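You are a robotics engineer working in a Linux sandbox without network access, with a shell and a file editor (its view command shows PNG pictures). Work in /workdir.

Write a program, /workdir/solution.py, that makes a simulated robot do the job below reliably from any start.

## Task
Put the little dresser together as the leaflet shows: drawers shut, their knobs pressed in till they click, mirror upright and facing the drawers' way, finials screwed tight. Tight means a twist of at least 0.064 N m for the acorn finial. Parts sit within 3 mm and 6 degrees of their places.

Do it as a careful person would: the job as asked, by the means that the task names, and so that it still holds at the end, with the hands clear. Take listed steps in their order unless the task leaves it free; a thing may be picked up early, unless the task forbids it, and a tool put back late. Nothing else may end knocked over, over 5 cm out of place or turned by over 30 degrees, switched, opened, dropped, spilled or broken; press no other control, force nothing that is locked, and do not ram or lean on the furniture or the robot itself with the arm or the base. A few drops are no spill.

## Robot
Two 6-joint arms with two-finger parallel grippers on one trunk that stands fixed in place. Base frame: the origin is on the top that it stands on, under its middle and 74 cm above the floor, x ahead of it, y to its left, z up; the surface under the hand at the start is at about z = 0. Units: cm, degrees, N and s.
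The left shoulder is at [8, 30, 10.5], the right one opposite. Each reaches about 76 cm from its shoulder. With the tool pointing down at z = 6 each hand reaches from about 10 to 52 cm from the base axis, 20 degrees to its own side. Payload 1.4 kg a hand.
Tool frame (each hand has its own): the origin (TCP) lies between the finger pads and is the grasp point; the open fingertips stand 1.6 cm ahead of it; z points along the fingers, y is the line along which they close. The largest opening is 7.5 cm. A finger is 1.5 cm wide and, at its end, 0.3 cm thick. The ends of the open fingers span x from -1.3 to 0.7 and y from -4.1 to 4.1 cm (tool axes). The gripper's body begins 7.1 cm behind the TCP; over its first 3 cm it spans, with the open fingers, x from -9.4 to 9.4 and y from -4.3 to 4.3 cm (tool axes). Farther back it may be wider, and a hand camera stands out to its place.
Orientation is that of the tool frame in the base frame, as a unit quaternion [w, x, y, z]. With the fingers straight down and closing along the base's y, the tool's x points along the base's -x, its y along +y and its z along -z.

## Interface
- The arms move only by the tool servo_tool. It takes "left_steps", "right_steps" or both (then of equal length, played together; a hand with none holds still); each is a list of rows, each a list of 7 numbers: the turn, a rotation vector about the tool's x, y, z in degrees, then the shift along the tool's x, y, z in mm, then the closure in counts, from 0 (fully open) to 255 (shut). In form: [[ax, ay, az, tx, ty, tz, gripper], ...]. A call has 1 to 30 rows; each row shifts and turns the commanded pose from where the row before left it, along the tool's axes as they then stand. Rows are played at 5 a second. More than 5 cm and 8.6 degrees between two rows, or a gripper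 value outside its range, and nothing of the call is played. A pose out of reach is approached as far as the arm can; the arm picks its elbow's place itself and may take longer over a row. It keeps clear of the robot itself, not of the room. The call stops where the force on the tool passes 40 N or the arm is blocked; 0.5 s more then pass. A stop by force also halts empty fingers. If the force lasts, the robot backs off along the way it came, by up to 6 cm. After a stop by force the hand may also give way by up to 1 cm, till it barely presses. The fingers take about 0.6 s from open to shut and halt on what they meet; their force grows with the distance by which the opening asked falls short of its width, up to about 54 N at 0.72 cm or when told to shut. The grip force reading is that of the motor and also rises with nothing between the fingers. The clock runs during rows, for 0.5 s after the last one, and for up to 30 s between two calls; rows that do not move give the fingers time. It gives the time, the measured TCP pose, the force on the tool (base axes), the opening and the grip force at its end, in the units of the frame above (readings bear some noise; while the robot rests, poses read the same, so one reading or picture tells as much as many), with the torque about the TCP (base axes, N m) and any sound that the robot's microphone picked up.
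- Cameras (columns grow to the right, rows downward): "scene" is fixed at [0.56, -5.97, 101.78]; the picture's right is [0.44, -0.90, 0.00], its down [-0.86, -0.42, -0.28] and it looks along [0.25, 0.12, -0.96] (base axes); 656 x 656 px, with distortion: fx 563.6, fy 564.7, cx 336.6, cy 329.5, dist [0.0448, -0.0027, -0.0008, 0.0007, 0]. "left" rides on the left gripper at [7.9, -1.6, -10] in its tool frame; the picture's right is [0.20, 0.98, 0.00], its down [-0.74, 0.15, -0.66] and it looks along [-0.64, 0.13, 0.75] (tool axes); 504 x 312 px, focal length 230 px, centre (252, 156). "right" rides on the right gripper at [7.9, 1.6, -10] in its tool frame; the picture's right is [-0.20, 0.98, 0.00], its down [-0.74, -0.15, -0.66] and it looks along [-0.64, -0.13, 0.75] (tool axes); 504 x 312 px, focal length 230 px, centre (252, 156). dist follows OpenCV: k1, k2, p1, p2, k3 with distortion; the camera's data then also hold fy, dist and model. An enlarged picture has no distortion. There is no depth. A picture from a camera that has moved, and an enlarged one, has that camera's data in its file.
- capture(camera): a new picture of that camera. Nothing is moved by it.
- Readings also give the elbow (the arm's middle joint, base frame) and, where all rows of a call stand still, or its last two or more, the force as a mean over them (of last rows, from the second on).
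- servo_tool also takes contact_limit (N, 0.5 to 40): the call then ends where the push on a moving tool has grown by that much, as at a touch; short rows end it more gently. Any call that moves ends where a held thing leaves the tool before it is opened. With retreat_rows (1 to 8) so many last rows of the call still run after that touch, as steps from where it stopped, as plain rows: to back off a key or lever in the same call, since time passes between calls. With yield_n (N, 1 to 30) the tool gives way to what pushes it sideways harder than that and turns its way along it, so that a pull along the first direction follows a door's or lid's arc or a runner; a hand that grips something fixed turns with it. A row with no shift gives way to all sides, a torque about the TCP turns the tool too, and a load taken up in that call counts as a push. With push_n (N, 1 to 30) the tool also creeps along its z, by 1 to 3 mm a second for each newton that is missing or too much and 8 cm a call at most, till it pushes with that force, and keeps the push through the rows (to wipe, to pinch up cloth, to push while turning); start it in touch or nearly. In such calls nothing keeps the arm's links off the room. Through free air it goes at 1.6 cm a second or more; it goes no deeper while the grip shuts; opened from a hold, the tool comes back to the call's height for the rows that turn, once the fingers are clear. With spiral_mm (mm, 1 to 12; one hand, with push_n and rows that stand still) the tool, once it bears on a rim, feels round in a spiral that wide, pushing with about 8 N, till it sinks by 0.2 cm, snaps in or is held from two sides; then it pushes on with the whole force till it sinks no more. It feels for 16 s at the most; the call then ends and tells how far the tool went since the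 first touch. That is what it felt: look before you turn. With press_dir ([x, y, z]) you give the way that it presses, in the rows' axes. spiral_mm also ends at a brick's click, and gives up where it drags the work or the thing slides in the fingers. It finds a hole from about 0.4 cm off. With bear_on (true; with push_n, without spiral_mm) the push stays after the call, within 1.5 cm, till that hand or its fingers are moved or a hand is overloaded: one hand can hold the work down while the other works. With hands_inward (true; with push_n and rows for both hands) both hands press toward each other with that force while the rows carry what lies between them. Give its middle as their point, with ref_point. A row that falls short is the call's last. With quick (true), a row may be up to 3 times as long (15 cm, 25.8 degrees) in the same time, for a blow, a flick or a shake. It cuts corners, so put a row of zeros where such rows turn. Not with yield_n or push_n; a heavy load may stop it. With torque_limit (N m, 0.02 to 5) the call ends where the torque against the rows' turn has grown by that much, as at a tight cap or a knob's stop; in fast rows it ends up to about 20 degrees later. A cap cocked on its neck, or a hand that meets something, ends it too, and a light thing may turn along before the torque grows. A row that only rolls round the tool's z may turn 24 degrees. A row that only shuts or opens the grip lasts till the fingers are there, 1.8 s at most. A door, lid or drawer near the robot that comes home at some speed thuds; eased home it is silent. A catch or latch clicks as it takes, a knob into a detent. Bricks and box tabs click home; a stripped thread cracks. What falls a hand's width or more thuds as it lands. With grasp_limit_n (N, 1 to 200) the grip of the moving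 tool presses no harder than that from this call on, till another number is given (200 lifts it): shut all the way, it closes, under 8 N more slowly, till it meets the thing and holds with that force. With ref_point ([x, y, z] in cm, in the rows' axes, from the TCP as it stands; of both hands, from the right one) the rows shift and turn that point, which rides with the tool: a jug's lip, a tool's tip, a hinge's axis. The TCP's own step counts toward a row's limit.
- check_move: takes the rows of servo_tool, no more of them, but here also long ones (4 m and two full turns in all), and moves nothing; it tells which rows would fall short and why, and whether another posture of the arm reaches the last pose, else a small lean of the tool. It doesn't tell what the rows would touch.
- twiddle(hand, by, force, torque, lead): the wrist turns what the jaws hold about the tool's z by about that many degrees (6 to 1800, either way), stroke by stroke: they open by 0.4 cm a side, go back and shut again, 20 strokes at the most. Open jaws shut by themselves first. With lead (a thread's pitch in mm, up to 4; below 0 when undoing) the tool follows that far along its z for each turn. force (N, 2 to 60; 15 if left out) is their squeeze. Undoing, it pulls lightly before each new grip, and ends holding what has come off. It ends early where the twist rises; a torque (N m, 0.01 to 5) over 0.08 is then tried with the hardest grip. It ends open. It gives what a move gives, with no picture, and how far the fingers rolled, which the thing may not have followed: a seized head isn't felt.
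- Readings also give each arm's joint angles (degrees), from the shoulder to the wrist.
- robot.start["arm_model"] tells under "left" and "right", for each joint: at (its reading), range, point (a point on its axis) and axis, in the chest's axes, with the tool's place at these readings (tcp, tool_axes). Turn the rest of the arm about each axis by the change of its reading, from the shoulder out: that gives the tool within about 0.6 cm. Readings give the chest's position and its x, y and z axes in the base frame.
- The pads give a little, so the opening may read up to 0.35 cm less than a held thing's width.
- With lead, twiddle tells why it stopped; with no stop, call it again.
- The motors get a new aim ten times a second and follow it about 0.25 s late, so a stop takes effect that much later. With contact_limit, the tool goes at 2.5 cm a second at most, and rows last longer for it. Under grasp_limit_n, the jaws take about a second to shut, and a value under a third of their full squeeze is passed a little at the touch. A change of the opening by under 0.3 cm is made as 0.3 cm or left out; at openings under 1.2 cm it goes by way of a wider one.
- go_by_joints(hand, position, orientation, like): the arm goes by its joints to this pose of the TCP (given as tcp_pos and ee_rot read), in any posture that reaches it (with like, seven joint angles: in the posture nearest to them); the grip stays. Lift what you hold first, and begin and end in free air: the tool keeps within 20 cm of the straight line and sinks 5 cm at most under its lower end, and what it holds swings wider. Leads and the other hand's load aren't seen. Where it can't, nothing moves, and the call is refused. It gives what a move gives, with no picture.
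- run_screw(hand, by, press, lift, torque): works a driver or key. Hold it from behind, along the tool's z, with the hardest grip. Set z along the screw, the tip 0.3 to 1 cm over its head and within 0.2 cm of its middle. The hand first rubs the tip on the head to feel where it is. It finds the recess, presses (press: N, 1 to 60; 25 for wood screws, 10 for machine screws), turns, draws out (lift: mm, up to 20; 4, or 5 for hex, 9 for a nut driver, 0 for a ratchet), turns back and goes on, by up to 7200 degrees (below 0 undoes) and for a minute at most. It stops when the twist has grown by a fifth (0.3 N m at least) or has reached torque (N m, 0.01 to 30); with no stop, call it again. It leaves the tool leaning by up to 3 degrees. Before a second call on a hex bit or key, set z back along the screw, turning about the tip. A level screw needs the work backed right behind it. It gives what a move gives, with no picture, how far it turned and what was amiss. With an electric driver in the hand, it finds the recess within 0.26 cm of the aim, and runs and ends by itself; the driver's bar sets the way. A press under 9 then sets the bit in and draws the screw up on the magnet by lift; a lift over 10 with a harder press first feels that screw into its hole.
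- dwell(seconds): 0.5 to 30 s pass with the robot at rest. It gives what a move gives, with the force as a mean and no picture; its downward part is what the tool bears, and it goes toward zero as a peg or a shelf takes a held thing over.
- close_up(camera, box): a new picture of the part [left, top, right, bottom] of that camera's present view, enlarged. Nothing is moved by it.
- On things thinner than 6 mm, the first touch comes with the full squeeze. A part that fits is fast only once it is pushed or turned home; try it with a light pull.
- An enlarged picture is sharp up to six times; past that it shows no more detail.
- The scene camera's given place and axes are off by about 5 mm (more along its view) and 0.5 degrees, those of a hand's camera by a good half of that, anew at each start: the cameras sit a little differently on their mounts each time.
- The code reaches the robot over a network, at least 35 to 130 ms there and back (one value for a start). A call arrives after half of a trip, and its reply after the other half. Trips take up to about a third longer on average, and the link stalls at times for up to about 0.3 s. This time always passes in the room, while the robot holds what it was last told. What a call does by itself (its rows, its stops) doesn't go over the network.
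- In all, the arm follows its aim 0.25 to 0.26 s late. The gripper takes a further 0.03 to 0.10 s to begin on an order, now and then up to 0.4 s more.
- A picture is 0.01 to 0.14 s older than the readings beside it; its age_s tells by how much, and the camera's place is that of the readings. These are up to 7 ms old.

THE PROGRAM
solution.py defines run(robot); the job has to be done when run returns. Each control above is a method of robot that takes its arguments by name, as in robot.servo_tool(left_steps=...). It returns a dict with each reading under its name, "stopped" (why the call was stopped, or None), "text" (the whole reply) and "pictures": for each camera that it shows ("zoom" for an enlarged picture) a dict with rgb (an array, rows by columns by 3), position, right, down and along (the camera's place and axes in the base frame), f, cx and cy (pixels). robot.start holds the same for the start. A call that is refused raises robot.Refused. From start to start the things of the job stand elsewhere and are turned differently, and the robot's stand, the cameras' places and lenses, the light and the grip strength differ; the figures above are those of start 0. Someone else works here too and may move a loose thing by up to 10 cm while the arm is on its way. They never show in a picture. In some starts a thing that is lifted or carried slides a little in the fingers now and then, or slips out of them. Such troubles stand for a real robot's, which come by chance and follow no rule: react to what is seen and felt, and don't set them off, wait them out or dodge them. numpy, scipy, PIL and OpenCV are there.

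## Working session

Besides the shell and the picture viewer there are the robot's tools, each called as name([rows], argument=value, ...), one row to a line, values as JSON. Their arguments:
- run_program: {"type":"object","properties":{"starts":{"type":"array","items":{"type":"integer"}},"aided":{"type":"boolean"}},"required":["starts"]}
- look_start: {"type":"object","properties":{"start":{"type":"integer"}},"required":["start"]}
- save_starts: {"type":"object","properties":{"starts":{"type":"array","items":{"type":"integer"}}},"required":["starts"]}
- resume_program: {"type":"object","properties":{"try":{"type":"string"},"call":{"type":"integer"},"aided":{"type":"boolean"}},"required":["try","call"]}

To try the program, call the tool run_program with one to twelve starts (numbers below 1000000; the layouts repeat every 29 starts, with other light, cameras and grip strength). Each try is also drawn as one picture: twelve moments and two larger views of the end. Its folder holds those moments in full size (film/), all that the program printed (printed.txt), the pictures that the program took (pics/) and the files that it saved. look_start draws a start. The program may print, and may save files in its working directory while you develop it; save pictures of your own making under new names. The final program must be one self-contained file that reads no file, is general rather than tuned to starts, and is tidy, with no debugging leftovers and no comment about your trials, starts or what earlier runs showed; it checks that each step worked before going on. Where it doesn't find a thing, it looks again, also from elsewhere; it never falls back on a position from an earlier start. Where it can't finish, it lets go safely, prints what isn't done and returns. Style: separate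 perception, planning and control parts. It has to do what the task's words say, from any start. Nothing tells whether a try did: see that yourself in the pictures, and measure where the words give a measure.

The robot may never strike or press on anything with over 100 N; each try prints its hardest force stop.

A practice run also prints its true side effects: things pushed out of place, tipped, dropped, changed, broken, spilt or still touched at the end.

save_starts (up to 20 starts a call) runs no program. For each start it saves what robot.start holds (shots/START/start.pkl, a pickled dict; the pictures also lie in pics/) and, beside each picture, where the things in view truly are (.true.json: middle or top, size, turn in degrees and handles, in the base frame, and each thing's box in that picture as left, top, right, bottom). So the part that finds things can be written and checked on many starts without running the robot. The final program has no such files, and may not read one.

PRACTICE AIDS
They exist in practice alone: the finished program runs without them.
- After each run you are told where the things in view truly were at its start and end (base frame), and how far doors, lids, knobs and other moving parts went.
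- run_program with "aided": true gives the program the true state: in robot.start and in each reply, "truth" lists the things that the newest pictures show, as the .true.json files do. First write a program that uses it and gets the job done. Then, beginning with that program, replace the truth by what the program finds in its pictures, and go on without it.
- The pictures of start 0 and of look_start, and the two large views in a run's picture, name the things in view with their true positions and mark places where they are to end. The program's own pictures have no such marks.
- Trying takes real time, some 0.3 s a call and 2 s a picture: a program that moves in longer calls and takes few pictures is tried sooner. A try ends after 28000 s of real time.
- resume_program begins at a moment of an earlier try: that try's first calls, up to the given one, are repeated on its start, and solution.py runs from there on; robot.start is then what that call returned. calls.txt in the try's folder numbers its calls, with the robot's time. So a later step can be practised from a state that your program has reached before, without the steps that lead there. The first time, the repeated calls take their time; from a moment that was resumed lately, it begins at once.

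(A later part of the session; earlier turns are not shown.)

```bash
cd /workdir; cat src/60_job.py
```

```text
# ======================================================================================================
# The job
# ======================================================================================================

TIGHT = 0.1  # N m: the twist to be felt on a finial, with a margin over the 0.064 asked for
SETBACKS = (Trouble, ArithmeticError, LookupError, TypeError, ValueError, StopIteration)


class Job(Worker):
    """The leaflet's steps. After trouble each is begun again, and goes on from what has been reached."""

    def __init__(self, robot):
        super().__init__(robot)
        self.shutting, self.clicked = {}, []

    def survey(self):
        bench = self.bench
        if not bench.board.known:
            views = bench.find_board()
            if bench.find(bench.chest, views, bench.board.middle, 14):
                for finial in bench.finials:
                    bench.find(finial, views, apply(bench.board.pose, (25, -5, 0)), 24)
        if not bench.chest.known:
            self.search(bench.chest)
        for finial in sorted(bench.finials, key=lambda part: not part.known):
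            with contextlib.suppress(Trouble):
                self.locate(finial)

    def set_chest(self):
        """Slides the chest to where both arms can work on it, with its front toward the robot."""
        chest = self.bench.chest
        if not chest.known:
            self.search(chest)
        for _ in range(6):
            route = self.planner.chest_route()
            self.clear(self.planner.work_zones(route))
            if not route:
                return
            choice = self.planner.drag(route)
            if choice is None:
                raise Trouble('the chest cannot be reached')
            hand = choice.hand
            self.take(chest, choice, 45)
            self.make_way(hand, [frame @ choice.grip.tool for frame in choice.end[::4]])
            hand.glide(*[frame @ inverse(chest.local) for frame in choice.end], pace=0.5, free=False)
            self.let_go(hand)
            if not self.look([hand], [chest], doubt=2, least=0.48):
                self.locate(chest)

    def clear(self, zones):
        """Moves the parts that lie about out of some zones, where a hand can get at them."""
        for part in self.bench.loose()[1:]:
            if part.parent is None and box_gaps(moved_beads(part.pose[None], part.kind.beads), zones)[0] < 0.3:
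                self.locate(part)
                choice = self.planner.station(part, zones=zones)
                if choice:
                    self.move(part, choice)

    def drawer_seat(self, index):
        return Seat(self.bench.drawers[index], self.bench.chest, shift((5.3, -5.3)[index], -5.635, 4.02), EY, (0, 9.63, 0), 9.63,
                    0.8, ((0.06, 0.4, 0.08), (0.5, 0.3, 0.6)), (1.5, 0, 0), (0, 0, 0.1))

    def put_drawer(self, index):
        """Slides a drawer in by its front. At the right one the wrist leans away, to leave room for the other arm."""
        seat, hand = self.drawer_seat(index), self.link.left
        if seat.part.parent is seat.base:
            return self.shut_again(seat)
        lean = 0.25 * (index == 0)
        self.fetch(seat, [hand], seat.depth + 1.8, 3.0, lambda tool: -1.5 * abs(tool[:3, 2] @ seat.base.pose[:3, 0] - lean))
        grip = inverse(seat.part.local)
        lifting = [shift(z=rise) @ turn_about((0, -0.25, 2.1), EX, tilt) @ grip for rise, tilt in ((1.5, 5), (3.0, 15), (4.2, 25))]
        shutting = self.shutting[seat.part] = shift(0, -1.25, 1.0) @ turn(EX, 25) @ pose(axes=grip[:3, :3]) @ pose(-FINGERTIP)
        ahead = [seat.pose(3.0) @ tool for tool in [grip] + lifting] + [seat.pose() @ shutting]
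        self.hold_chest(hand.other, seat, self.swept(hand, ahead, 3.0, 5 * seat.way_in), 14)
        self.enter(hand, seat, 1.5, 1.5)
        for short in (6.0, 3.0):
            hand.glide(seat.tool(short), pace=0.15, free=False)
            if seat.short() > short + 0.5:
                hand.press(seat.tool(short), 1.5 * seat.way_in, seat.entry, 0.3, 14)
                hand.relax()
        self.check(seat)
        if seat.short() > 5:
            raise Trouble('the drawer jams')
        seat.local = shift(z=-0.15) @ seat.local
        self.leave(hand, seat, [seat.part.pose @ tool for tool in lifting])
        self.check(seat, first=True)
        return self.shut_drawer(hand, seat, shutting)

    def hold_chest(self, hand, *arguments, **wishes):
        if not self.brace(hand, *arguments, **wishes):
            self.planner.failures.append((hand.other, hand.other.pose))
            raise Trouble('there is no room to hold the chest down')

    def shut_drawer(self, hand, seat, shutting):
        """Pushes a drawer in with the shut fingers, which have a given pose in its frame."""
        before = seat.pose(seat.short() + 0.9) @ shutting
        hand.glide(shift(z=max(hand.pose[2, 3] - before[2, 3], 2.2)) @ before)
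        hand.set_gap(0, 15)
        hand.glide(before)
        hand.glide(seat.pose() @ shutting, pace=0.12, free=False)
        for force in (3, 7, 12):
            hand.press(seat.pose() @ shutting, force * seat.way_in, apply(seat.pose() @ shutting, FINGERTIP))
            seat.part.place(seat.pose(np.clip((seat.pose() @ shutting - hand.pose)[:3, 3] @ seat.way_in, 0, 3)))
            hand.relax()
            self.check(seat, first=True)
            if seat.short() < 0.15:
                break
        hand.glide(seat.pose(1.5) @ shutting, shift(z=2.5) @ seat.pose(1.5) @ shutting)
        self.unbrace(hand.other)
        if seat.short() > 0.25:
            raise Trouble('the drawer would not shut')

    def shut_again(self, seat):
        """Looks at a drawer in the chest, and shuts it, beside its knob, if it stands open."""
        hand, seat.local = self.link.left, shift(z=-0.15) @ seat.local
        self.rest(hand.other)
        self.watch(hand, apply(seat.part.pose, list(itertools.product((-5, 5), (-3, 0), (-2, 2)))), toward=seat.way_in - EZ)
        if not any(self.look([hand], [seat.part, seat.base], doubt=doubt) for doubt in (1, 4)):
            raise Trouble('the drawer is not where it was')
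        if seat.short() > 0.2:
            shutting = shift(x=-2.8) @ self.shutting[seat.part]
            self.travel(hand, hand.reach(shift(z=4) @ seat.pose(seat.short() + 0.9) @ shutting))
            self.hold_chest(hand.other, seat, self.swept(hand, [seat.pose() @ shutting], 3.0), 14)
            self.shut_drawer(hand, seat, shutting)

    def check_drawers(self):
        for index in (0, 1):
            self.shut_again(self.drawer_seat(index))

    def knob_seat(self, index):
        return Seat(self.bench.knobs[index], self.bench.drawers[index], shift(0, -0.99, 0.1) @ turn(EX, -90), EZ, (0, 0, 0.88), 0.88,
                    0.3, ((0.02, 0.02, 0.2), (1.0, 1.0, 0)))

    def put_knob(self, index):
        """Sets a knob into its hole and presses it home. One that is in the hole already is gripped anew there."""
        seat, hand = self.knob_seat(index), self.link.left

        def liking(tool):
            along = tool[:3, 2] @ seat.way_in
            return 2 * along if along > 0.6 else -99

        if seat.part in self.clicked:
            return
        entered = seat.part.parent is seat.base
        if entered:
            choice = self.planner.choose(seat.part, [], [hand], liking)
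            if choice is None:
                raise Trouble('the knob cannot be reached')
            self.take(seat.part, choice, 54)
            seat.local = seat.local @ turn(EZ, yaw_of(inverse(seat.pose()) @ seat.part.pose))
        else:
            self.fetch(seat, [hand], seat.depth + 1.6, 0, liking, 54)
        try:
            self.hold_chest(hand.other, seat, self.swept(hand, [seat.tool(0)], 3.5, 14 * seat.way_in), 22)
            self.link.sounds.clear()
            if not entered:
                self.enter(hand, seat, 2.0, 2.0)
            self.click_in(hand, seat)
        finally:
            if hand.load and seat.caught:
                self.leave(hand, seat)
        self.check(seat)
        self.unbrace(hand.other)

    def click_in(self, hand, seat):
        """Presses a knob harder and harder till it is heard. The other hand bears down and pushes back."""
        other = hand.other
        with contextlib.suppress(Blocked):
            for force in (5, 8, 11, 14, 16, 18, 21):
                holding = -max(22, 10 + force) * EZ - 0.7 * max(force - 7, 0) * seat.way_in
                self.link.play({hand: hand.pressing(seat.tool(0), force * seat.way_in, seat.entry, 0.05, 10),
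                                other: other.pressing(other.bracing, holding, apply(other.bracing, FINGERTIP))})
                if self.link.heard('snap', 'click'):
                    break
                self.check(seat)
        self.link.play({hand: hand.easing(), other: other.easing()})
        if not self.link.heard('snap', 'click'):
            raise Trouble('the knob did not click')
        self.clicked.append(seat.part)
        self.check(seat)

    def rail_seat(self):
        return Seat(self.bench.rail, self.bench.chest, shift(0, 2.07, 6.6), -EZ, (0, 0, 0), 0.8, 0.4,
                    ((0.05, 0.05, 0.1), (3.0, 0.5, 0.4)), (11, 3.2, 0), (0.35, 0.3, 0), (6.0, 0.4, 0))

    def post_seat(self, index):
        return Seat(self.bench.posts[index], self.bench.chest, flat((-8.8, 8.8)[index], 2.07, 6.64, 180 * index), -EZ, (0, 0, 0), 1.95, 0.5,
                    ((0.03, 0.03, 0.15), (1.0, 1.0, 1.5)), (7, 7, 0), (0.35, 0.35, 0), (0.6, 0.6, 0))

    def put_tenon(self, seat):
        """Sets the rail or a post into the chest's top, while the other hand holds the chest down and watches."""
        if seat.part.parent is seat.base:
            return
        hand = self.fetch(seat, self.link.hands, seat.depth + 2.0, 0, force=54)
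        ahead = self.swept(hand, [seat.tool(seat.depth + 0.6, 1, 1), seat.tool(0)], hand.gap + 1.5, 15 * seat.way_in)
        across = seat.entry - hand.camera.pose[:3, 3]
        braced = self.brace(hand.other, seat, ahead, 16, blind=5.0, across=across)
        if not braced:
            self.watch_entry(hand, seat, across=across)
        self.hook_in(hand, seat, 5.0 if braced else 2.2, (5, 10, 15, 20, 27))
        self.leave(hand, seat)
        self.check(seat)
        self.unbrace(hand.other)

    def mirror_seat(self):
        return Seat(self.bench.mirror, self.bench.chest, shift(0, 2.11, 10.84), -EZ, (0, -0.04, 7.52), 2.73, 0.6,
                    ((0.1, 0.08, 0.05), (9.0, 0.3, 0.4)), (0, 2.5, 0), (0.1, 0, 0), (7.9, 0, 0))

    def put_mirror(self):
        seat, axes = self.mirror_seat(), self.bench.chest.pose[:3, :3]
        if seat.part.parent is seat.base:
            return
        hover = seat.depth + 0.8
        hand = self.fetch(seat, self.link.hands, hover, 0, force=45, before=3.0)
        self.watch_entry(hand, seat, across=axes[:, 0], toward=axes[:, 1])
        self.check(seat, first=True)
        self.pass_between(hand, seat, hover)
        self.hook_in(hand, seat, 1.5)
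        self.line_up(hand, seat, 1.7)
        hand.glide(seat.tool(0), pace=0.08, free=False)
        if not self.push_home(hand, seat, (1.5, 3, 6)):
            raise Trouble('the mirror would not go into its cradles')
        self.leave(hand, seat)
        seat.part.pivot = pose(MIRROR_PINS)
        self.see_mirror(self.link.hands, seat)

    def see_mirror(self, hands, seat):
        """Measures the hung mirror, with as much of its posts as shows."""
        if not any(self.look(hands, [seat.part], seat.landmarks(1.2), True, doubt, self.bench.posts + [seat.base], 0.42) for doubt in (1, 3)):
            raise Trouble('the mirror is not where it was')

    def pass_between(self, hand, seat, hover):
        """Brings the mirror in between the cradles from the front."""
        for _ in range(5):
            for _ in range(2):
                hand.settle(seat.stages(hover, 0, 1.7)[0] @ inverse(seat.part.local), tries=3)
                self.check(seat)
            hand.glide(seat.tool(hover), pace=0.12, free=False)
            self.check(seat)
            if norm(seat.aside()) < 0.5 and seat.part.angle_to(seat.pose()) < 3:
                return
        raise Trouble('the mirror would not pass between the posts')

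    def finial_seat(self, index):
        """The seat on a post for the finial that is on it, or else for one that is held or lies nearest."""
        post = self.bench.posts[index]
        finial = min((part for part in self.bench.finials if part.parent is not self.bench.posts[1 - index]),
                     key=lambda part: (part.parent is None, not part.known, norm(part.middle - post.middle)))
        return Seat(finial, post, shift(z=14.45), -EZ, (0, 0, 0), 1.05, 0.31, ((0.03, 0.03, 0.2), (1.5, 1.5, 0)))

    def put_finial(self, index):
        seat = self.finial_seat(index)
        if seat.part.parent is not seat.base:
            hand = self.fetch(seat, self.link.hands, seat.depth + 2.1, 0.6, force=20)
            self.watch_entry(hand, seat, across=[seat.entry - hand.camera.pose[:3, 3], EZ])
            self.enter(hand, seat, 1.5, 4)
            self.link.sounds.clear()
            self.leave(hand, seat)
            fallen = self.link.heard('thud')
        else:
            fallen = not any(self.watch(hand, seat.landmarks(2.0), across=EZ) and self.see_finial(hand, seat, True)
                             for hand in self.free_hands(seat.entry))
        if fallen:
            self.lose(seat.part)
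            raise Trouble('the finial has fallen off')
        self.screw_down(self.link.hands[index], seat)

    def see_finial(self, hand, seat, wide):
        """Measures a finial on its stud. Tells whether it is there."""
        dresser = [self.bench.chest, self.bench.mirror] + self.bench.posts
        return any(self.look([hand], [seat.part], seat.landmarks(2.0), wide, doubt, dresser) for wide, doubt in ((wide, 0.6), (True, 2.0)))

    def screw_down(self, hand, seat):
        """Turns a finial down its stud. Once it is tight, the fingers slip on it at a twist that their squeeze sets."""
        finial, gap = seat.part, 3.6
        swing = self.planner.swing(hand, finial, gap)
        if len(swing) < 8:
            raise Trouble('there is no room to turn the finial')
        tools = pose(apply(finial.pose, finial.kind.head)) @ np.array(swing)
        self.make_way(hand, tools[::3])
        self.open_up(hand, gap)
        self.travel(hand, hand.reach(shift(z=3.0) @ tools[0] @ shift(z=-1.0)))
        self.hold_chest(hand.other, seat, self.swept(hand, tools[::3], gap), 16, blind=0.0)
        heights, idle, tight, squeeze = [], [], 0, 18
        for _ in range(1100 // len(swing)):
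            if not self.see_finial(hand, seat, not heights):
                raise Trouble('the finial is not on its stud')
            heights.append(seat.short())
            running = len(idle) < 3 or 0.14 < heights[-1] < heights[-4] - 0.03
            torque = self.stroke(hand, finial, swing, 8 if running else squeeze)
            if torque is not None and running:
                idle.append(torque)
            elif torque is not None:
                tight = tight + 1 if torque - np.median(idle[-6:]) > TIGHT else 0
                squeeze = min(squeeze + (heights[-1] < 0.2), 40)
            if tight == 2:
                break
        hand.glide(shift(z=3.0) @ hand.pose @ shift(z=-1.0), pace=0.4)
        self.unbrace(hand.other)
        if tight < 2 or heights[-1] > 0.25:
            raise Trouble('the finial would not screw down')

    def mirror_lean(self):
        return np.degrees(difference(self.bench.chest.pose, self.bench.mirror.pose)[3])

    def set_upright(self):
        """Stands the hung mirror upright, and looks from the side whether it stays so."""
        seat, lean = self.mirror_seat(), 9.0
        mirror, ahead = seat.part, seat.base.pose[:3, 1]
        choice = self.planner.choose(mirror, [seat.pose()], self.link.hands)
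        if choice is None:
            raise Trouble('the mirror cannot be reached')
        hand = choice.hand
        for count in range(7):
            self.watch(hand.other, mirror.surroundings(0), across=ahead,
                       spheres=self.swept(hand, [shift(z=rise) @ seat.pose() @ choice.grip.tool for rise in (0, 4)], 4.6))
            for _ in range(2):
                self.see_mirror([hand.other], seat)
            if abs(self.mirror_lean()) < 2.2 + 0.4 * count:
                return
            lean = float(np.clip(lean - 0.7 * self.mirror_lean() * (count > 0), 0, 15))
            choice.start = mirror.pose
            self.take(mirror, choice, 20)
            self.rehang(hand, seat, lean)
            self.link.call('dwell', seconds=12)
        raise Trouble('the mirror will not stay upright')

    def rehang(self, hand, seat, lean):
        """Sets the mirror's pins down against the rear cheeks of the cradles, which keep it from rolling backward."""
        aim = seat.pose() @ shift(y=0.55) @ turn_about(MIRROR_PINS, EX, lean) @ inverse(seat.part.local)
        try:
            hand.relax()
            hand.glide(shift(z=0.3) @ hand.pose, shift(z=0.3) @ aim, pace=0.08, free=False)
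            hand.glide(shift(z=-0.15) @ aim, pace=0.05, free=False)
        finally:
            hand.load = None
            seat.part.ride(seat.base, seat.pose(), seat.play, pose(MIRROR_PINS))
            hand.relax()
            for gap in (1.7, 2.3, 3.2, 4.2):
                hand.set_gap(gap)
        hand.glide(pose(self.planner.room(hand).retreat(hand.posture, 2.5)) @ hand.pose, pace=0.3)

    def clear_hands(self):
        for hand in self.link.hands:
            self.rest(hand)

    def steps(self):
        def both(name, action):
            return [(f'{name} {index + 1}', functools.partial(action, index)) for index in (0, 1)]

        return [('survey', self.survey), ('chest', self.set_chest), *both('drawer', self.put_drawer), *both('knob', self.put_knob),
                ('rail', lambda: self.put_tenon(self.rail_seat())), *both('post', lambda index: self.put_tenon(self.post_seat(index))),
                ('mirror', self.put_mirror), *both('finial', self.put_finial), ('drawers shut', self.check_drawers),
                ('mirror upright', self.set_upright), ('hands clear', self.clear_hands)]

    def attempt(self, name, step):
        """Does a step. After trouble it sees how things stand, and tries again."""
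        self.planner.failures.clear()
        for count in range(7):
            try:
                if count:
                    self.recover(afresh=count > 1)
                    self.regain_chest()
                return step()
            except SETBACKS as trouble:
                print(f'{name}: {trouble}')
        raise Trouble(f'{name} failed')

    def regain_chest(self):
        """Sets the chest back if it has been moved, as long as it can be taken by its sockets."""
        bench = self.bench
        if bench.board.known and not any(post.parent is bench.chest for post in bench.posts) and len(self.planner.chest_route()) > 6:
            if all(not hand.load or self.put_away(hand) for hand in self.link.hands):
                self.set_chest()

    def give_up(self):
        """Sets down what the hands hold, and takes them clear."""
        for action in (self.ease_off, *(functools.partial(self.unload, hand) for hand in self.link.hands), self.clear_hands):
            with contextlib.suppress(*SETBACKS):
                action()

    def unload(self, hand):
        if hand.load and not self.put_away(hand):
            part = hand.load
            spot = next(places[0] for places in itertools.islice(self.planner.places(part), 1, None) if places)
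            level = apply(spot, part.shape.middle) - part.middle
            self.set_down(hand, shift(*level[:2], BOARD_TOP - part.corners[:, 2].min()) @ part.pose)


def run(robot):
    job = Job(robot)
    steps = job.steps()
    for index, (name, step) in enumerate(steps):
        try:
            job.attempt(name, step)
        except Trouble:
            job.give_up()
            print('Not done:', ', '.join(name for name, _ in steps[index:]))
            return
    print('The dresser is assembled.')
```

```bash
cd /workdir; cat src/50_control.py
```

```text
# ======================================================================================================
# Control: moving soft arms exactly
# ======================================================================================================


class Trouble(Exception):
    """A step did not work."""


class Barred(Trouble):
    """There is no free way for an arm."""


class Blocked(Trouble):
    """The robot has cut a move short."""


class Guarded(Blocked):
    """The robot has cut a move short to keep clear of itself."""


class Offsets:
    """How far the true joint angles lie from their readings, in a state of posture, travel and push.

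    A Gaussian process with shares for the joints' zeros, the arm's footing, bending, play and give under load."""

    ZEROS, BENDING, PLAY, GIVE = np.array([1.5, 1.5, 1.5, 1.5, 1.5, 2.0]), 0.33, 0.13, 0.07
    FOOTING = np.r_[0.65, 0.65, 0.5, np.radians([0.5, 0.5, 0.5])]

    def __init__(self, kinematics):
        self.kinematics, self.samples, self.rest = kinematics, [], np.zeros(6)

    def state(self, joints, travel, push):
        """Rows of joint values: the three given, then what each error of the footing amounts to."""
        lever = pose(self.kinematics.points[0] - self.kinematics.forward(joints)[:3, 3])
        footing = np.linalg.lstsq(self.kinematics.jacobian(joints), twist_matrix(lever) * self.FOOTING, rcond=1e-3)[0]
        return np.vstack([joints, travel, push, footing.T])

    def _kernel(self, a, b):
        apart = a[:, None, :3] - b[None, :, :3]
        near = np.exp(-0.5 * np.sum((apart[:, :, 0] / (35, 30, 30, 35, 35, 70)) ** 2, 2))
        values = self.ZEROS ** 2 + self.BENDING ** 2 * near[..., None] + self.PLAY ** 2 * np.exp(-np.abs(apart[:, :, 1]) / 1.5)
        values += self.GIVE ** 2 * a[:, None, 2] * b[None, :, 2] * np.exp(-np.abs(apart[:, :, 2]) / 6)
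        blocks = np.einsum('abi,ij->aibj', values, np.eye(6)) + np.einsum('aki,bkj->aibj', a[:, 3:], b[:, 3:])
        return blocks.reshape(6 * len(a), 6 * len(b))

    def predict(self, state):
        mean, prior = self.rest - self.GIVE * state[2], self._kernel(state[None], state[None])
        if not self.samples:
            return mean, prior
        cross = self._kernel(state[None], self.states)
        return mean + cross @ self.weights, prior - cross @ self.precision @ cross.T

    def at(self, tools):
        """The shares of the zeros and the footing, at true poses of the tool."""
        if not self.samples:
            return np.zeros(np.shape(tools)[:-2] + (6,))
        weights, solve = self.weights.reshape(-1, 6), self.kinematics.solve
        error = self.FOOTING * np.einsum('bkj,bj->k', self.states[:, 3:], weights)
        undoing = turn_about(self.kinematics.points[0], error[3:], -np.degrees(norm(error[3:]))) @ pose(-error[:3])
        footing = np.nan_to_num(wrap(solve(tools) - solve(undoing @ tools)))
        return self.rest + self.ZEROS ** 2 * weights.sum(0) + np.clip(footing, -12, 12)

    def learn(self, state, before, after):
        """Keeps what a picture added, given the mean and covariance before and after it."""
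        (mean, cov), (new_mean, new_cov) = before, after
        information = np.linalg.inv(new_cov) - np.linalg.inv(cov)
        pull = np.linalg.solve(new_cov, new_mean) - np.linalg.solve(cov, mean) + information @ (self.GIVE * state[2])
        fading = np.linalg.inv(np.eye(6) + information * 0.03 ** 2)
        information, pull = fading @ information, fading @ pull
        if self.samples and norm(self.samples[-1][0][:3] - state[:3]) < 0.3:
            _, earlier, earlier_pull = self.samples.pop()
            information, pull = information + earlier, pull + earlier_pull
        self.samples.append((state, information, pull))
        if len(self.samples) > 30:
            postures = np.array([sample[0][0] for sample in self.samples])
            self.samples.pop(int(np.argmin([np.abs(postures[i + 1:] - postures[i]).max(1).min() for i in range(26)])))
        self.states, information = np.array([s[0] for s in self.samples]), block_diag(*[s[1] for s in self.samples])
        gain = np.linalg.inv(np.eye(len(information)) + information @ self._kernel(self.states, self.states))
        self.weights, self.precision = gain @ np.concatenate([s[2] for s in self.samples]), gain @ information
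        self.rest = self.rest + new_mean - self.predict(state)[0]


class Leads:
    """How far a command has to run ahead of each joint: its sag, and its friction in the way that it moves."""

    def __init__(self):
        self.values = np.c_[np.zeros(6), (0.4, 0.75, 0.9, 1.0, 0.8, 0.85)]
        self.cov = np.tile(np.diag([0.5 ** 2, 0.2 ** 2]), (6, 1, 1))

    @property
    def friction(self):
        return self.values[:, 1]

    def lead(self, ways):
        return self.values[:, 0] + self.friction * ways

    def unsettle(self, degrees):
        self.cov[:, 0, 0] += degrees ** 2

    def learn(self, joint, way, lead):
        row = np.array([1.0, way])
        gain = self.cov[joint] @ row / (row @ self.cov[joint] @ row + 0.15 ** 2)
        self.values[joint] += gain * np.clip(lead - row @ self.values[joint], -1.5, 1.5)
        self.cov[joint] -= np.outer(gain, row @ self.cov[joint]) - np.diag([0.05 ** 2, 0.02 ** 2])


class Link:
    """The robot's calls. Every reply brings both hands up to date."""

    def __init__(self, robot):
        self.robot, self.sounds = robot, []
        self.left, self.right = self.hands = [Hand(self, side, robot.start) for side in ('left', 'right')]

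    def call(self, name, **arguments):
        try:
            reply = getattr(self.robot, name)(**arguments)
        except self.robot.Refused as refusal:
            raise Trouble(f'{name} was refused: {refusal}') from refusal
        for hand in self.hands:
            hand.read(reply)
        self.sounds += re.findall(r'\w+', str(reply.get('heard') or '').lower())
        return reply

    def heard(self, *words):
        return any(word in self.sounds for word in words)

    def picture(self, camera, box=None):
        if box is None:
            return self.call('capture', camera=camera)['pictures'][camera]
        return self.call('close_up', camera=camera, box=[float(side) for side in box])['pictures']['zoom']

    def play(self, commands, **options):
        """Plays lists of commanded postures, one for each hand that moves."""
        aims = {hand: hand.aims(postures) for hand, postures in commands.items()}
        count = max(len(poses) for poses in aims.values())
        for start in range(0, count - 1, 30):
            chunks = {hand: (poses + poses[-1:] * count)[start:min(start + 31, count)] for hand, poses in aims.items()}
            reply = self.call('servo_tool', **{hand.side + '_steps': hand.rows(poses) for hand, poses in chunks.items()}, **options)
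            short = re.search(r'row (\d+): ([^;]*); short by ([\d.]+) cm and ([\d.]+) deg', str(reply.get('text', '')))
            for hand, poses in chunks.items():
                hand.command = poses[-1]
                hand.locate()
                if reply.get('stopped'):
                    hand.aim_anew(hand.kinematics.forward(hand.joints))
                elif short and 'meet' in short[2]:
                    ends = poses[int(short[1]) - 1:int(short[1]) + 1]
                    missing = np.max(np.array(short.groups()[2:], float) / np.maximum(distance(*ends), 1e-3))
                    hand.aim_anew(blend(*ends, 1 - min(missing, 1)))
                elif short:
                    hand.aim_anew(hand.command if np.abs(hand.push).max() < 5 else hand.kinematics.forward(hand.joints))
            if reply.get('stopped'):
                raise Blocked(f'a move was stopped: {reply["stopped"]}')
            if short and ('meet' in short[2] or float(short[3]) > 1):
                raise Guarded(f'a move was cut short: {short[2]}')


class Hand:
    """One arm. Postures and poses that it is given are true ones; it allows for its offsets, sag and friction."""

    def __init__(self, link, side, start):
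        self.link, self.side = link, side
        self.kinematics = Kinematics(start['arm_model'][side], np.array(start['chest position']))
        self.offsets, self.leads, self.travel, self.closure = Offsets(self.kinematics), Leads(), np.zeros(6), 0
        self.joints = self.kinematics.from_readings(start[side + '_joint angles'])
        self.node, self.gap, self.load = Node(side + ' hand'), None, None
        self.command, self.bracing, self.bent = self.kinematics.forward(self.joints), None, np.zeros(6)
        self.read(start)
        self.camera = Node(side + ' camera', inverse(self.command) @ camera_pose(start['pictures'][side]), parent=self.node)
        self.camera.doubt(0.2, 0.3)
        self.body = Body(self.kinematics, self.camera.local[1, 3])

    @property
    def other(self):
        return self.link.right if self is self.link.left else self.link.left

    @property
    def pose(self):
        return self.node.pose

    @property
    def posture(self):
        return self.joints + self.offset

    def read(self, reply):
        if self.side + '_joint angles' not in reply:
            return
        joints = self.kinematics.from_readings(reply[self.side + '_joint angles'])
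        gap = float(reply[self.side + '_finger_gap'])
        if gap != self.gap:
            self.gap, self.node.shape = gap, finger_shape(gap)
        self.travel = self.travel + np.abs(joints - self.joints)
        self.joints = joints
        self.locate()

    @property
    def push(self):
        """By how much each joint's command leads beyond what friction explains."""
        lead = np.nan_to_num(self.kinematics.solve(self.command) - self.joints - self.leads.lead(0))
        return lead - np.clip(lead, -self.leads.friction, self.leads.friction)

    @property
    def held_back(self):
        """Whether the tool trails its command by more than it does in free air."""
        lag = self.kinematics.jacobian(self.posture) @ self.push
        return np.abs(self.push).max() > 3.5 and (norm(lag[:3]) > 2.0 or norm(lag[3:]) > np.radians(3.5))

    @property
    def state(self):
        return self.offsets.state(self.joints, self.travel, self.push)

    def locate(self):
        self.offset, self.offset_cov = self.offsets.predict(self.state)
        self.node.local = self.kinematics.forward(self.posture)
        jacobian = self._tool_jacobian()
        self.node.cov = jacobian @ self.offset_cov @ jacobian.T

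    def distrust(self):
        """Widens the doubt about its pose, until the next reading."""
        self.offset_cov, self.node.cov = 6 * self.offset_cov, 6 * self.node.cov

    def _tool_jacobian(self):
        axes = self.pose[:3, :3].T
        return block_diag(axes, axes) @ self.kinematics.jacobian(self.posture)

    def learn(self, cov):
        """Takes in the pose that a fit has given the hand's node."""
        back = np.linalg.inv(self._tool_jacobian())
        after = self.offset + back @ difference(self.kinematics.forward(self.posture), self.pose), back @ cov @ back.T
        self.offsets.learn(self.state, (self.offset, self.offset_cov), after)
        self.locate()

    def reach(self, tool):
        """The posture for a pose of the tool, or the nearest that the joints allow; likewise for a list of poses."""
        tools = np.reshape(tool, (-1, 4, 4))
        return self.kinematics.nearest(tools, self.offsets.at(tools)).reshape(np.shape(tool)[:-2] + (6,))

    def slack(self, tools):
        """Degrees left to the nearest joint limit at some poses of the tool."""
        joints = self.kinematics.solve(tools)
        return np.fmin(self.kinematics.slack(joints - self.offsets.at(tools)), joints[..., 2] - ELBOW_RANGE[0] + 2)

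    def spheres(self):
        """The arm with the gripper's body, and the fingers."""
        arm, gripper, fingers, _ = self.body.spheres(self.posture[None], self.gap)
        return np.vstack([arm[0], gripper[0]]), fingers[0]

    def as_read(self):
        """The spheres that the robot guards: where it takes the arm to be, and where that is commanded."""
        postures = np.array([self.joints] + [self.kinematics.solve(self.command)] * bool(self.push.any()))
        return self.body.guarded(postures, self.gap).reshape(-1, 4)

    def bulk(self):
        """Spheres that fill all of it, with its load."""
        arm, fingers = self.spheres()
        load = moved_beads(self.load.pose[None], self.load.kind.beads)[0, ::3] if self.load else np.zeros((0, 4))
        return np.vstack([arm, fingers[::2], load])

    def aims(self, postures):
        """Commanded poses, from the present one through some postures, at most a row apart."""
        aims, stops = [self.command], self.kinematics.stops
        for goal in self.kinematics.forward(np.clip(np.atleast_2d(postures), stops[:, 0] + 0.3, stops[:, 1] - 0.3)):
            cm, degrees = distance(aims[-1], goal)
            aims += [blend(aims[-1], goal, share) for share in np.linspace(0, 1, int(max(cm / 4.8, degrees / 8.4)) + 2)[1:]]
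        return aims

    def rows(self, aims):
        steps = [difference(a, b) for a, b in zip(aims, aims[1:])]
        return [np.r_[np.degrees(step[3:]), 10 * step[:3]].tolist() + [self.closure] for step in steps]

    def aim_anew(self, command):
        """Gives the command as a whole pose, for the robot has changed it on the way."""
        self.command = command
        self.locate()
        self.leads.unsettle(1.0)
        orientation = np.roll(Rotation.from_matrix(command[:3, :3]).as_quat(), 1)
        with contextlib.suppress(Trouble):
            self.link.call('go_by_joints', hand=self.side, position=command[:3, 3].tolist(), orientation=orientation.tolist())

    def bending(self, force, point):
        """The lead of each joint that makes the tool press with a force at a point (base frame)."""
        return self.kinematics.bending(self.posture, force, apply(inverse(self.pose), point))[0]

    def commands(self, postures):
        """Commands that make the joints pass through true postures, and the way that each joint moves."""
        shares = np.linspace(0, 1, len(postures))[:, None]
        moved = np.abs(np.diff(np.vstack([self.posture, postures]), axis=0)).sum(0)
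        offsets = self.offsets.at(self.kinematics.forward(postures)) + self.offset - self.offsets.at(self.pose)
        final = self.offsets.predict(self.offsets.state(postures[-1] - offsets[-1], self.travel + moved, self.push))[0]
        aims = postures - offsets - shares * (final - offsets[-1])
        padded = np.vstack([self.joints, aims, aims[-1]])
        ways = np.clip((padded[2:] - padded[:-2]) / 0.02, -1, 1) * (moved > 0.1)
        ways[-1] = ways[max(len(ways) - 2, 0)]
        staying = np.clip(self.kinematics.solve(self.command), *(self.joints + self.leads.lead(way) for way in (-0.6, 0.6)))
        return np.where(moved > 0.1, aims + self.leads.lead(ways), staying), ways

    def follow(self, way, pace=1.0, free=True):
        """Goes along a list of postures. A move through free air also teaches the leads."""
        postures = paced(self.kinematics, np.vstack([self.posture, way]), pace)
        commands, ways = self.commands(postures)
        start, wanted, self.bent = self.joints, postures[-1] - self.posture, np.zeros(6)
        self.link.play({self: np.vstack([commands, commands[-1]])})
        if free and self.held_back:
            self.aim_anew(self.kinematics.forward(self.joints + self.leads.lead(0)))
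            raise Blocked(f'something holds the {self.side} arm back')
        if free:
            self.leads.unsettle(min(0.4, 0.1 + 0.01 * norm(self.joints - start)))
            steady = np.all(ways[-4:] * ways[-1] > 0.5, 0) & (np.abs(wanted) > 0.1)
            for joint in np.flatnonzero(steady):
                self.leads.learn(joint, np.sign(ways[-1, joint]), commands[-1, joint] - self.joints[joint])

    def line(self, *tools):
        """Postures along straight lines through tool poses."""
        line = [self.pose]
        for tool in tools:
            cm, degrees = distance(line[-1], tool)
            line += [blend(line[-1], tool, share) for share in np.linspace(0, 1, int(max(cm, degrees / 4)) + 2)[1:]]
        way = self.reach(line[1:])
        if not np.isfinite(way).all() or distance(self.kinematics.forward(way[-1]), tools[-1])[0] > 1.5:
            raise Trouble('a pose is out of reach')
        return way

    def glide(self, *tools, pace=0.25, free=True):
        self.follow(self.line(*tools), pace, free)

    def settle(self, tool, point=None, tolerance=0.08, tries=4):
        """Glides to a pose, and again while a point that rides with the tool (base frame, as it will lie) is off."""
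        local = np.zeros(3) if point is None else apply(inverse(tool), point)
        for _ in range(tries):
            if norm(apply(self.pose, local) - apply(tool, local)) < tolerance and distance(self.pose, tool)[1] < 1.2:
                break
            self.glide(tool)

    def pressing(self, tool, force, point, sway=0.0, rows=8):
        """Commands that go to a pose while the push at a point grows to a force. Sway circles it sideways."""
        shares = np.linspace(0, 1, rows + 1)[1:]
        across = unit(np.cross(force, (0.8, 0.1, 0.6)))
        angles, radii = np.arange(rows) * np.radians(55), sway * np.minimum(np.minimum(3 * shares, 6 * (1 - shares)), 1)
        circle = radii[:, None] * (np.outer(np.cos(angles), across) + np.outer(np.sin(angles), np.cross(unit(force), across)))
        tools = [pose(aside) @ blend(self.pose, tool, min(2 * share, 1)) for aside, share in zip(circle, shares)]
        before, self.bent = self.bent, self.bending(force, point)
        return self.commands(self.reach(tools))[0] + before + np.outer(shares, self.bent - before)

    def press(self, *arguments, **options):
        commands = self.pressing(*arguments, **options)
        self.link.play({self: np.vstack([commands, commands[-1]])})

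    def easing(self):
        """Commands that take the push off every joint."""
        now, slack, self.bent = self.kinematics.solve(self.command), self.joints + self.leads.lead(0), np.zeros(6)
        return np.linspace(now, slack, int(np.abs(slack - now).max() / 2.5) + 3)[1:]

    def relax(self):
        self.link.play({self: self.easing()})

    def set_gap(self, gap, force=None):
        """Opens or shuts the fingers, pressing no harder than force."""
        self.closure = int(np.clip(round((1 - (gap + 0.04) / OPEN) * 255), 0, 255)) if gap > 0 else 255
        options = {} if force is None else {'grasp_limit_n': force}
        self.link.play({self: [self.kinematics.solve(self.command)] * 2}, **options)
```

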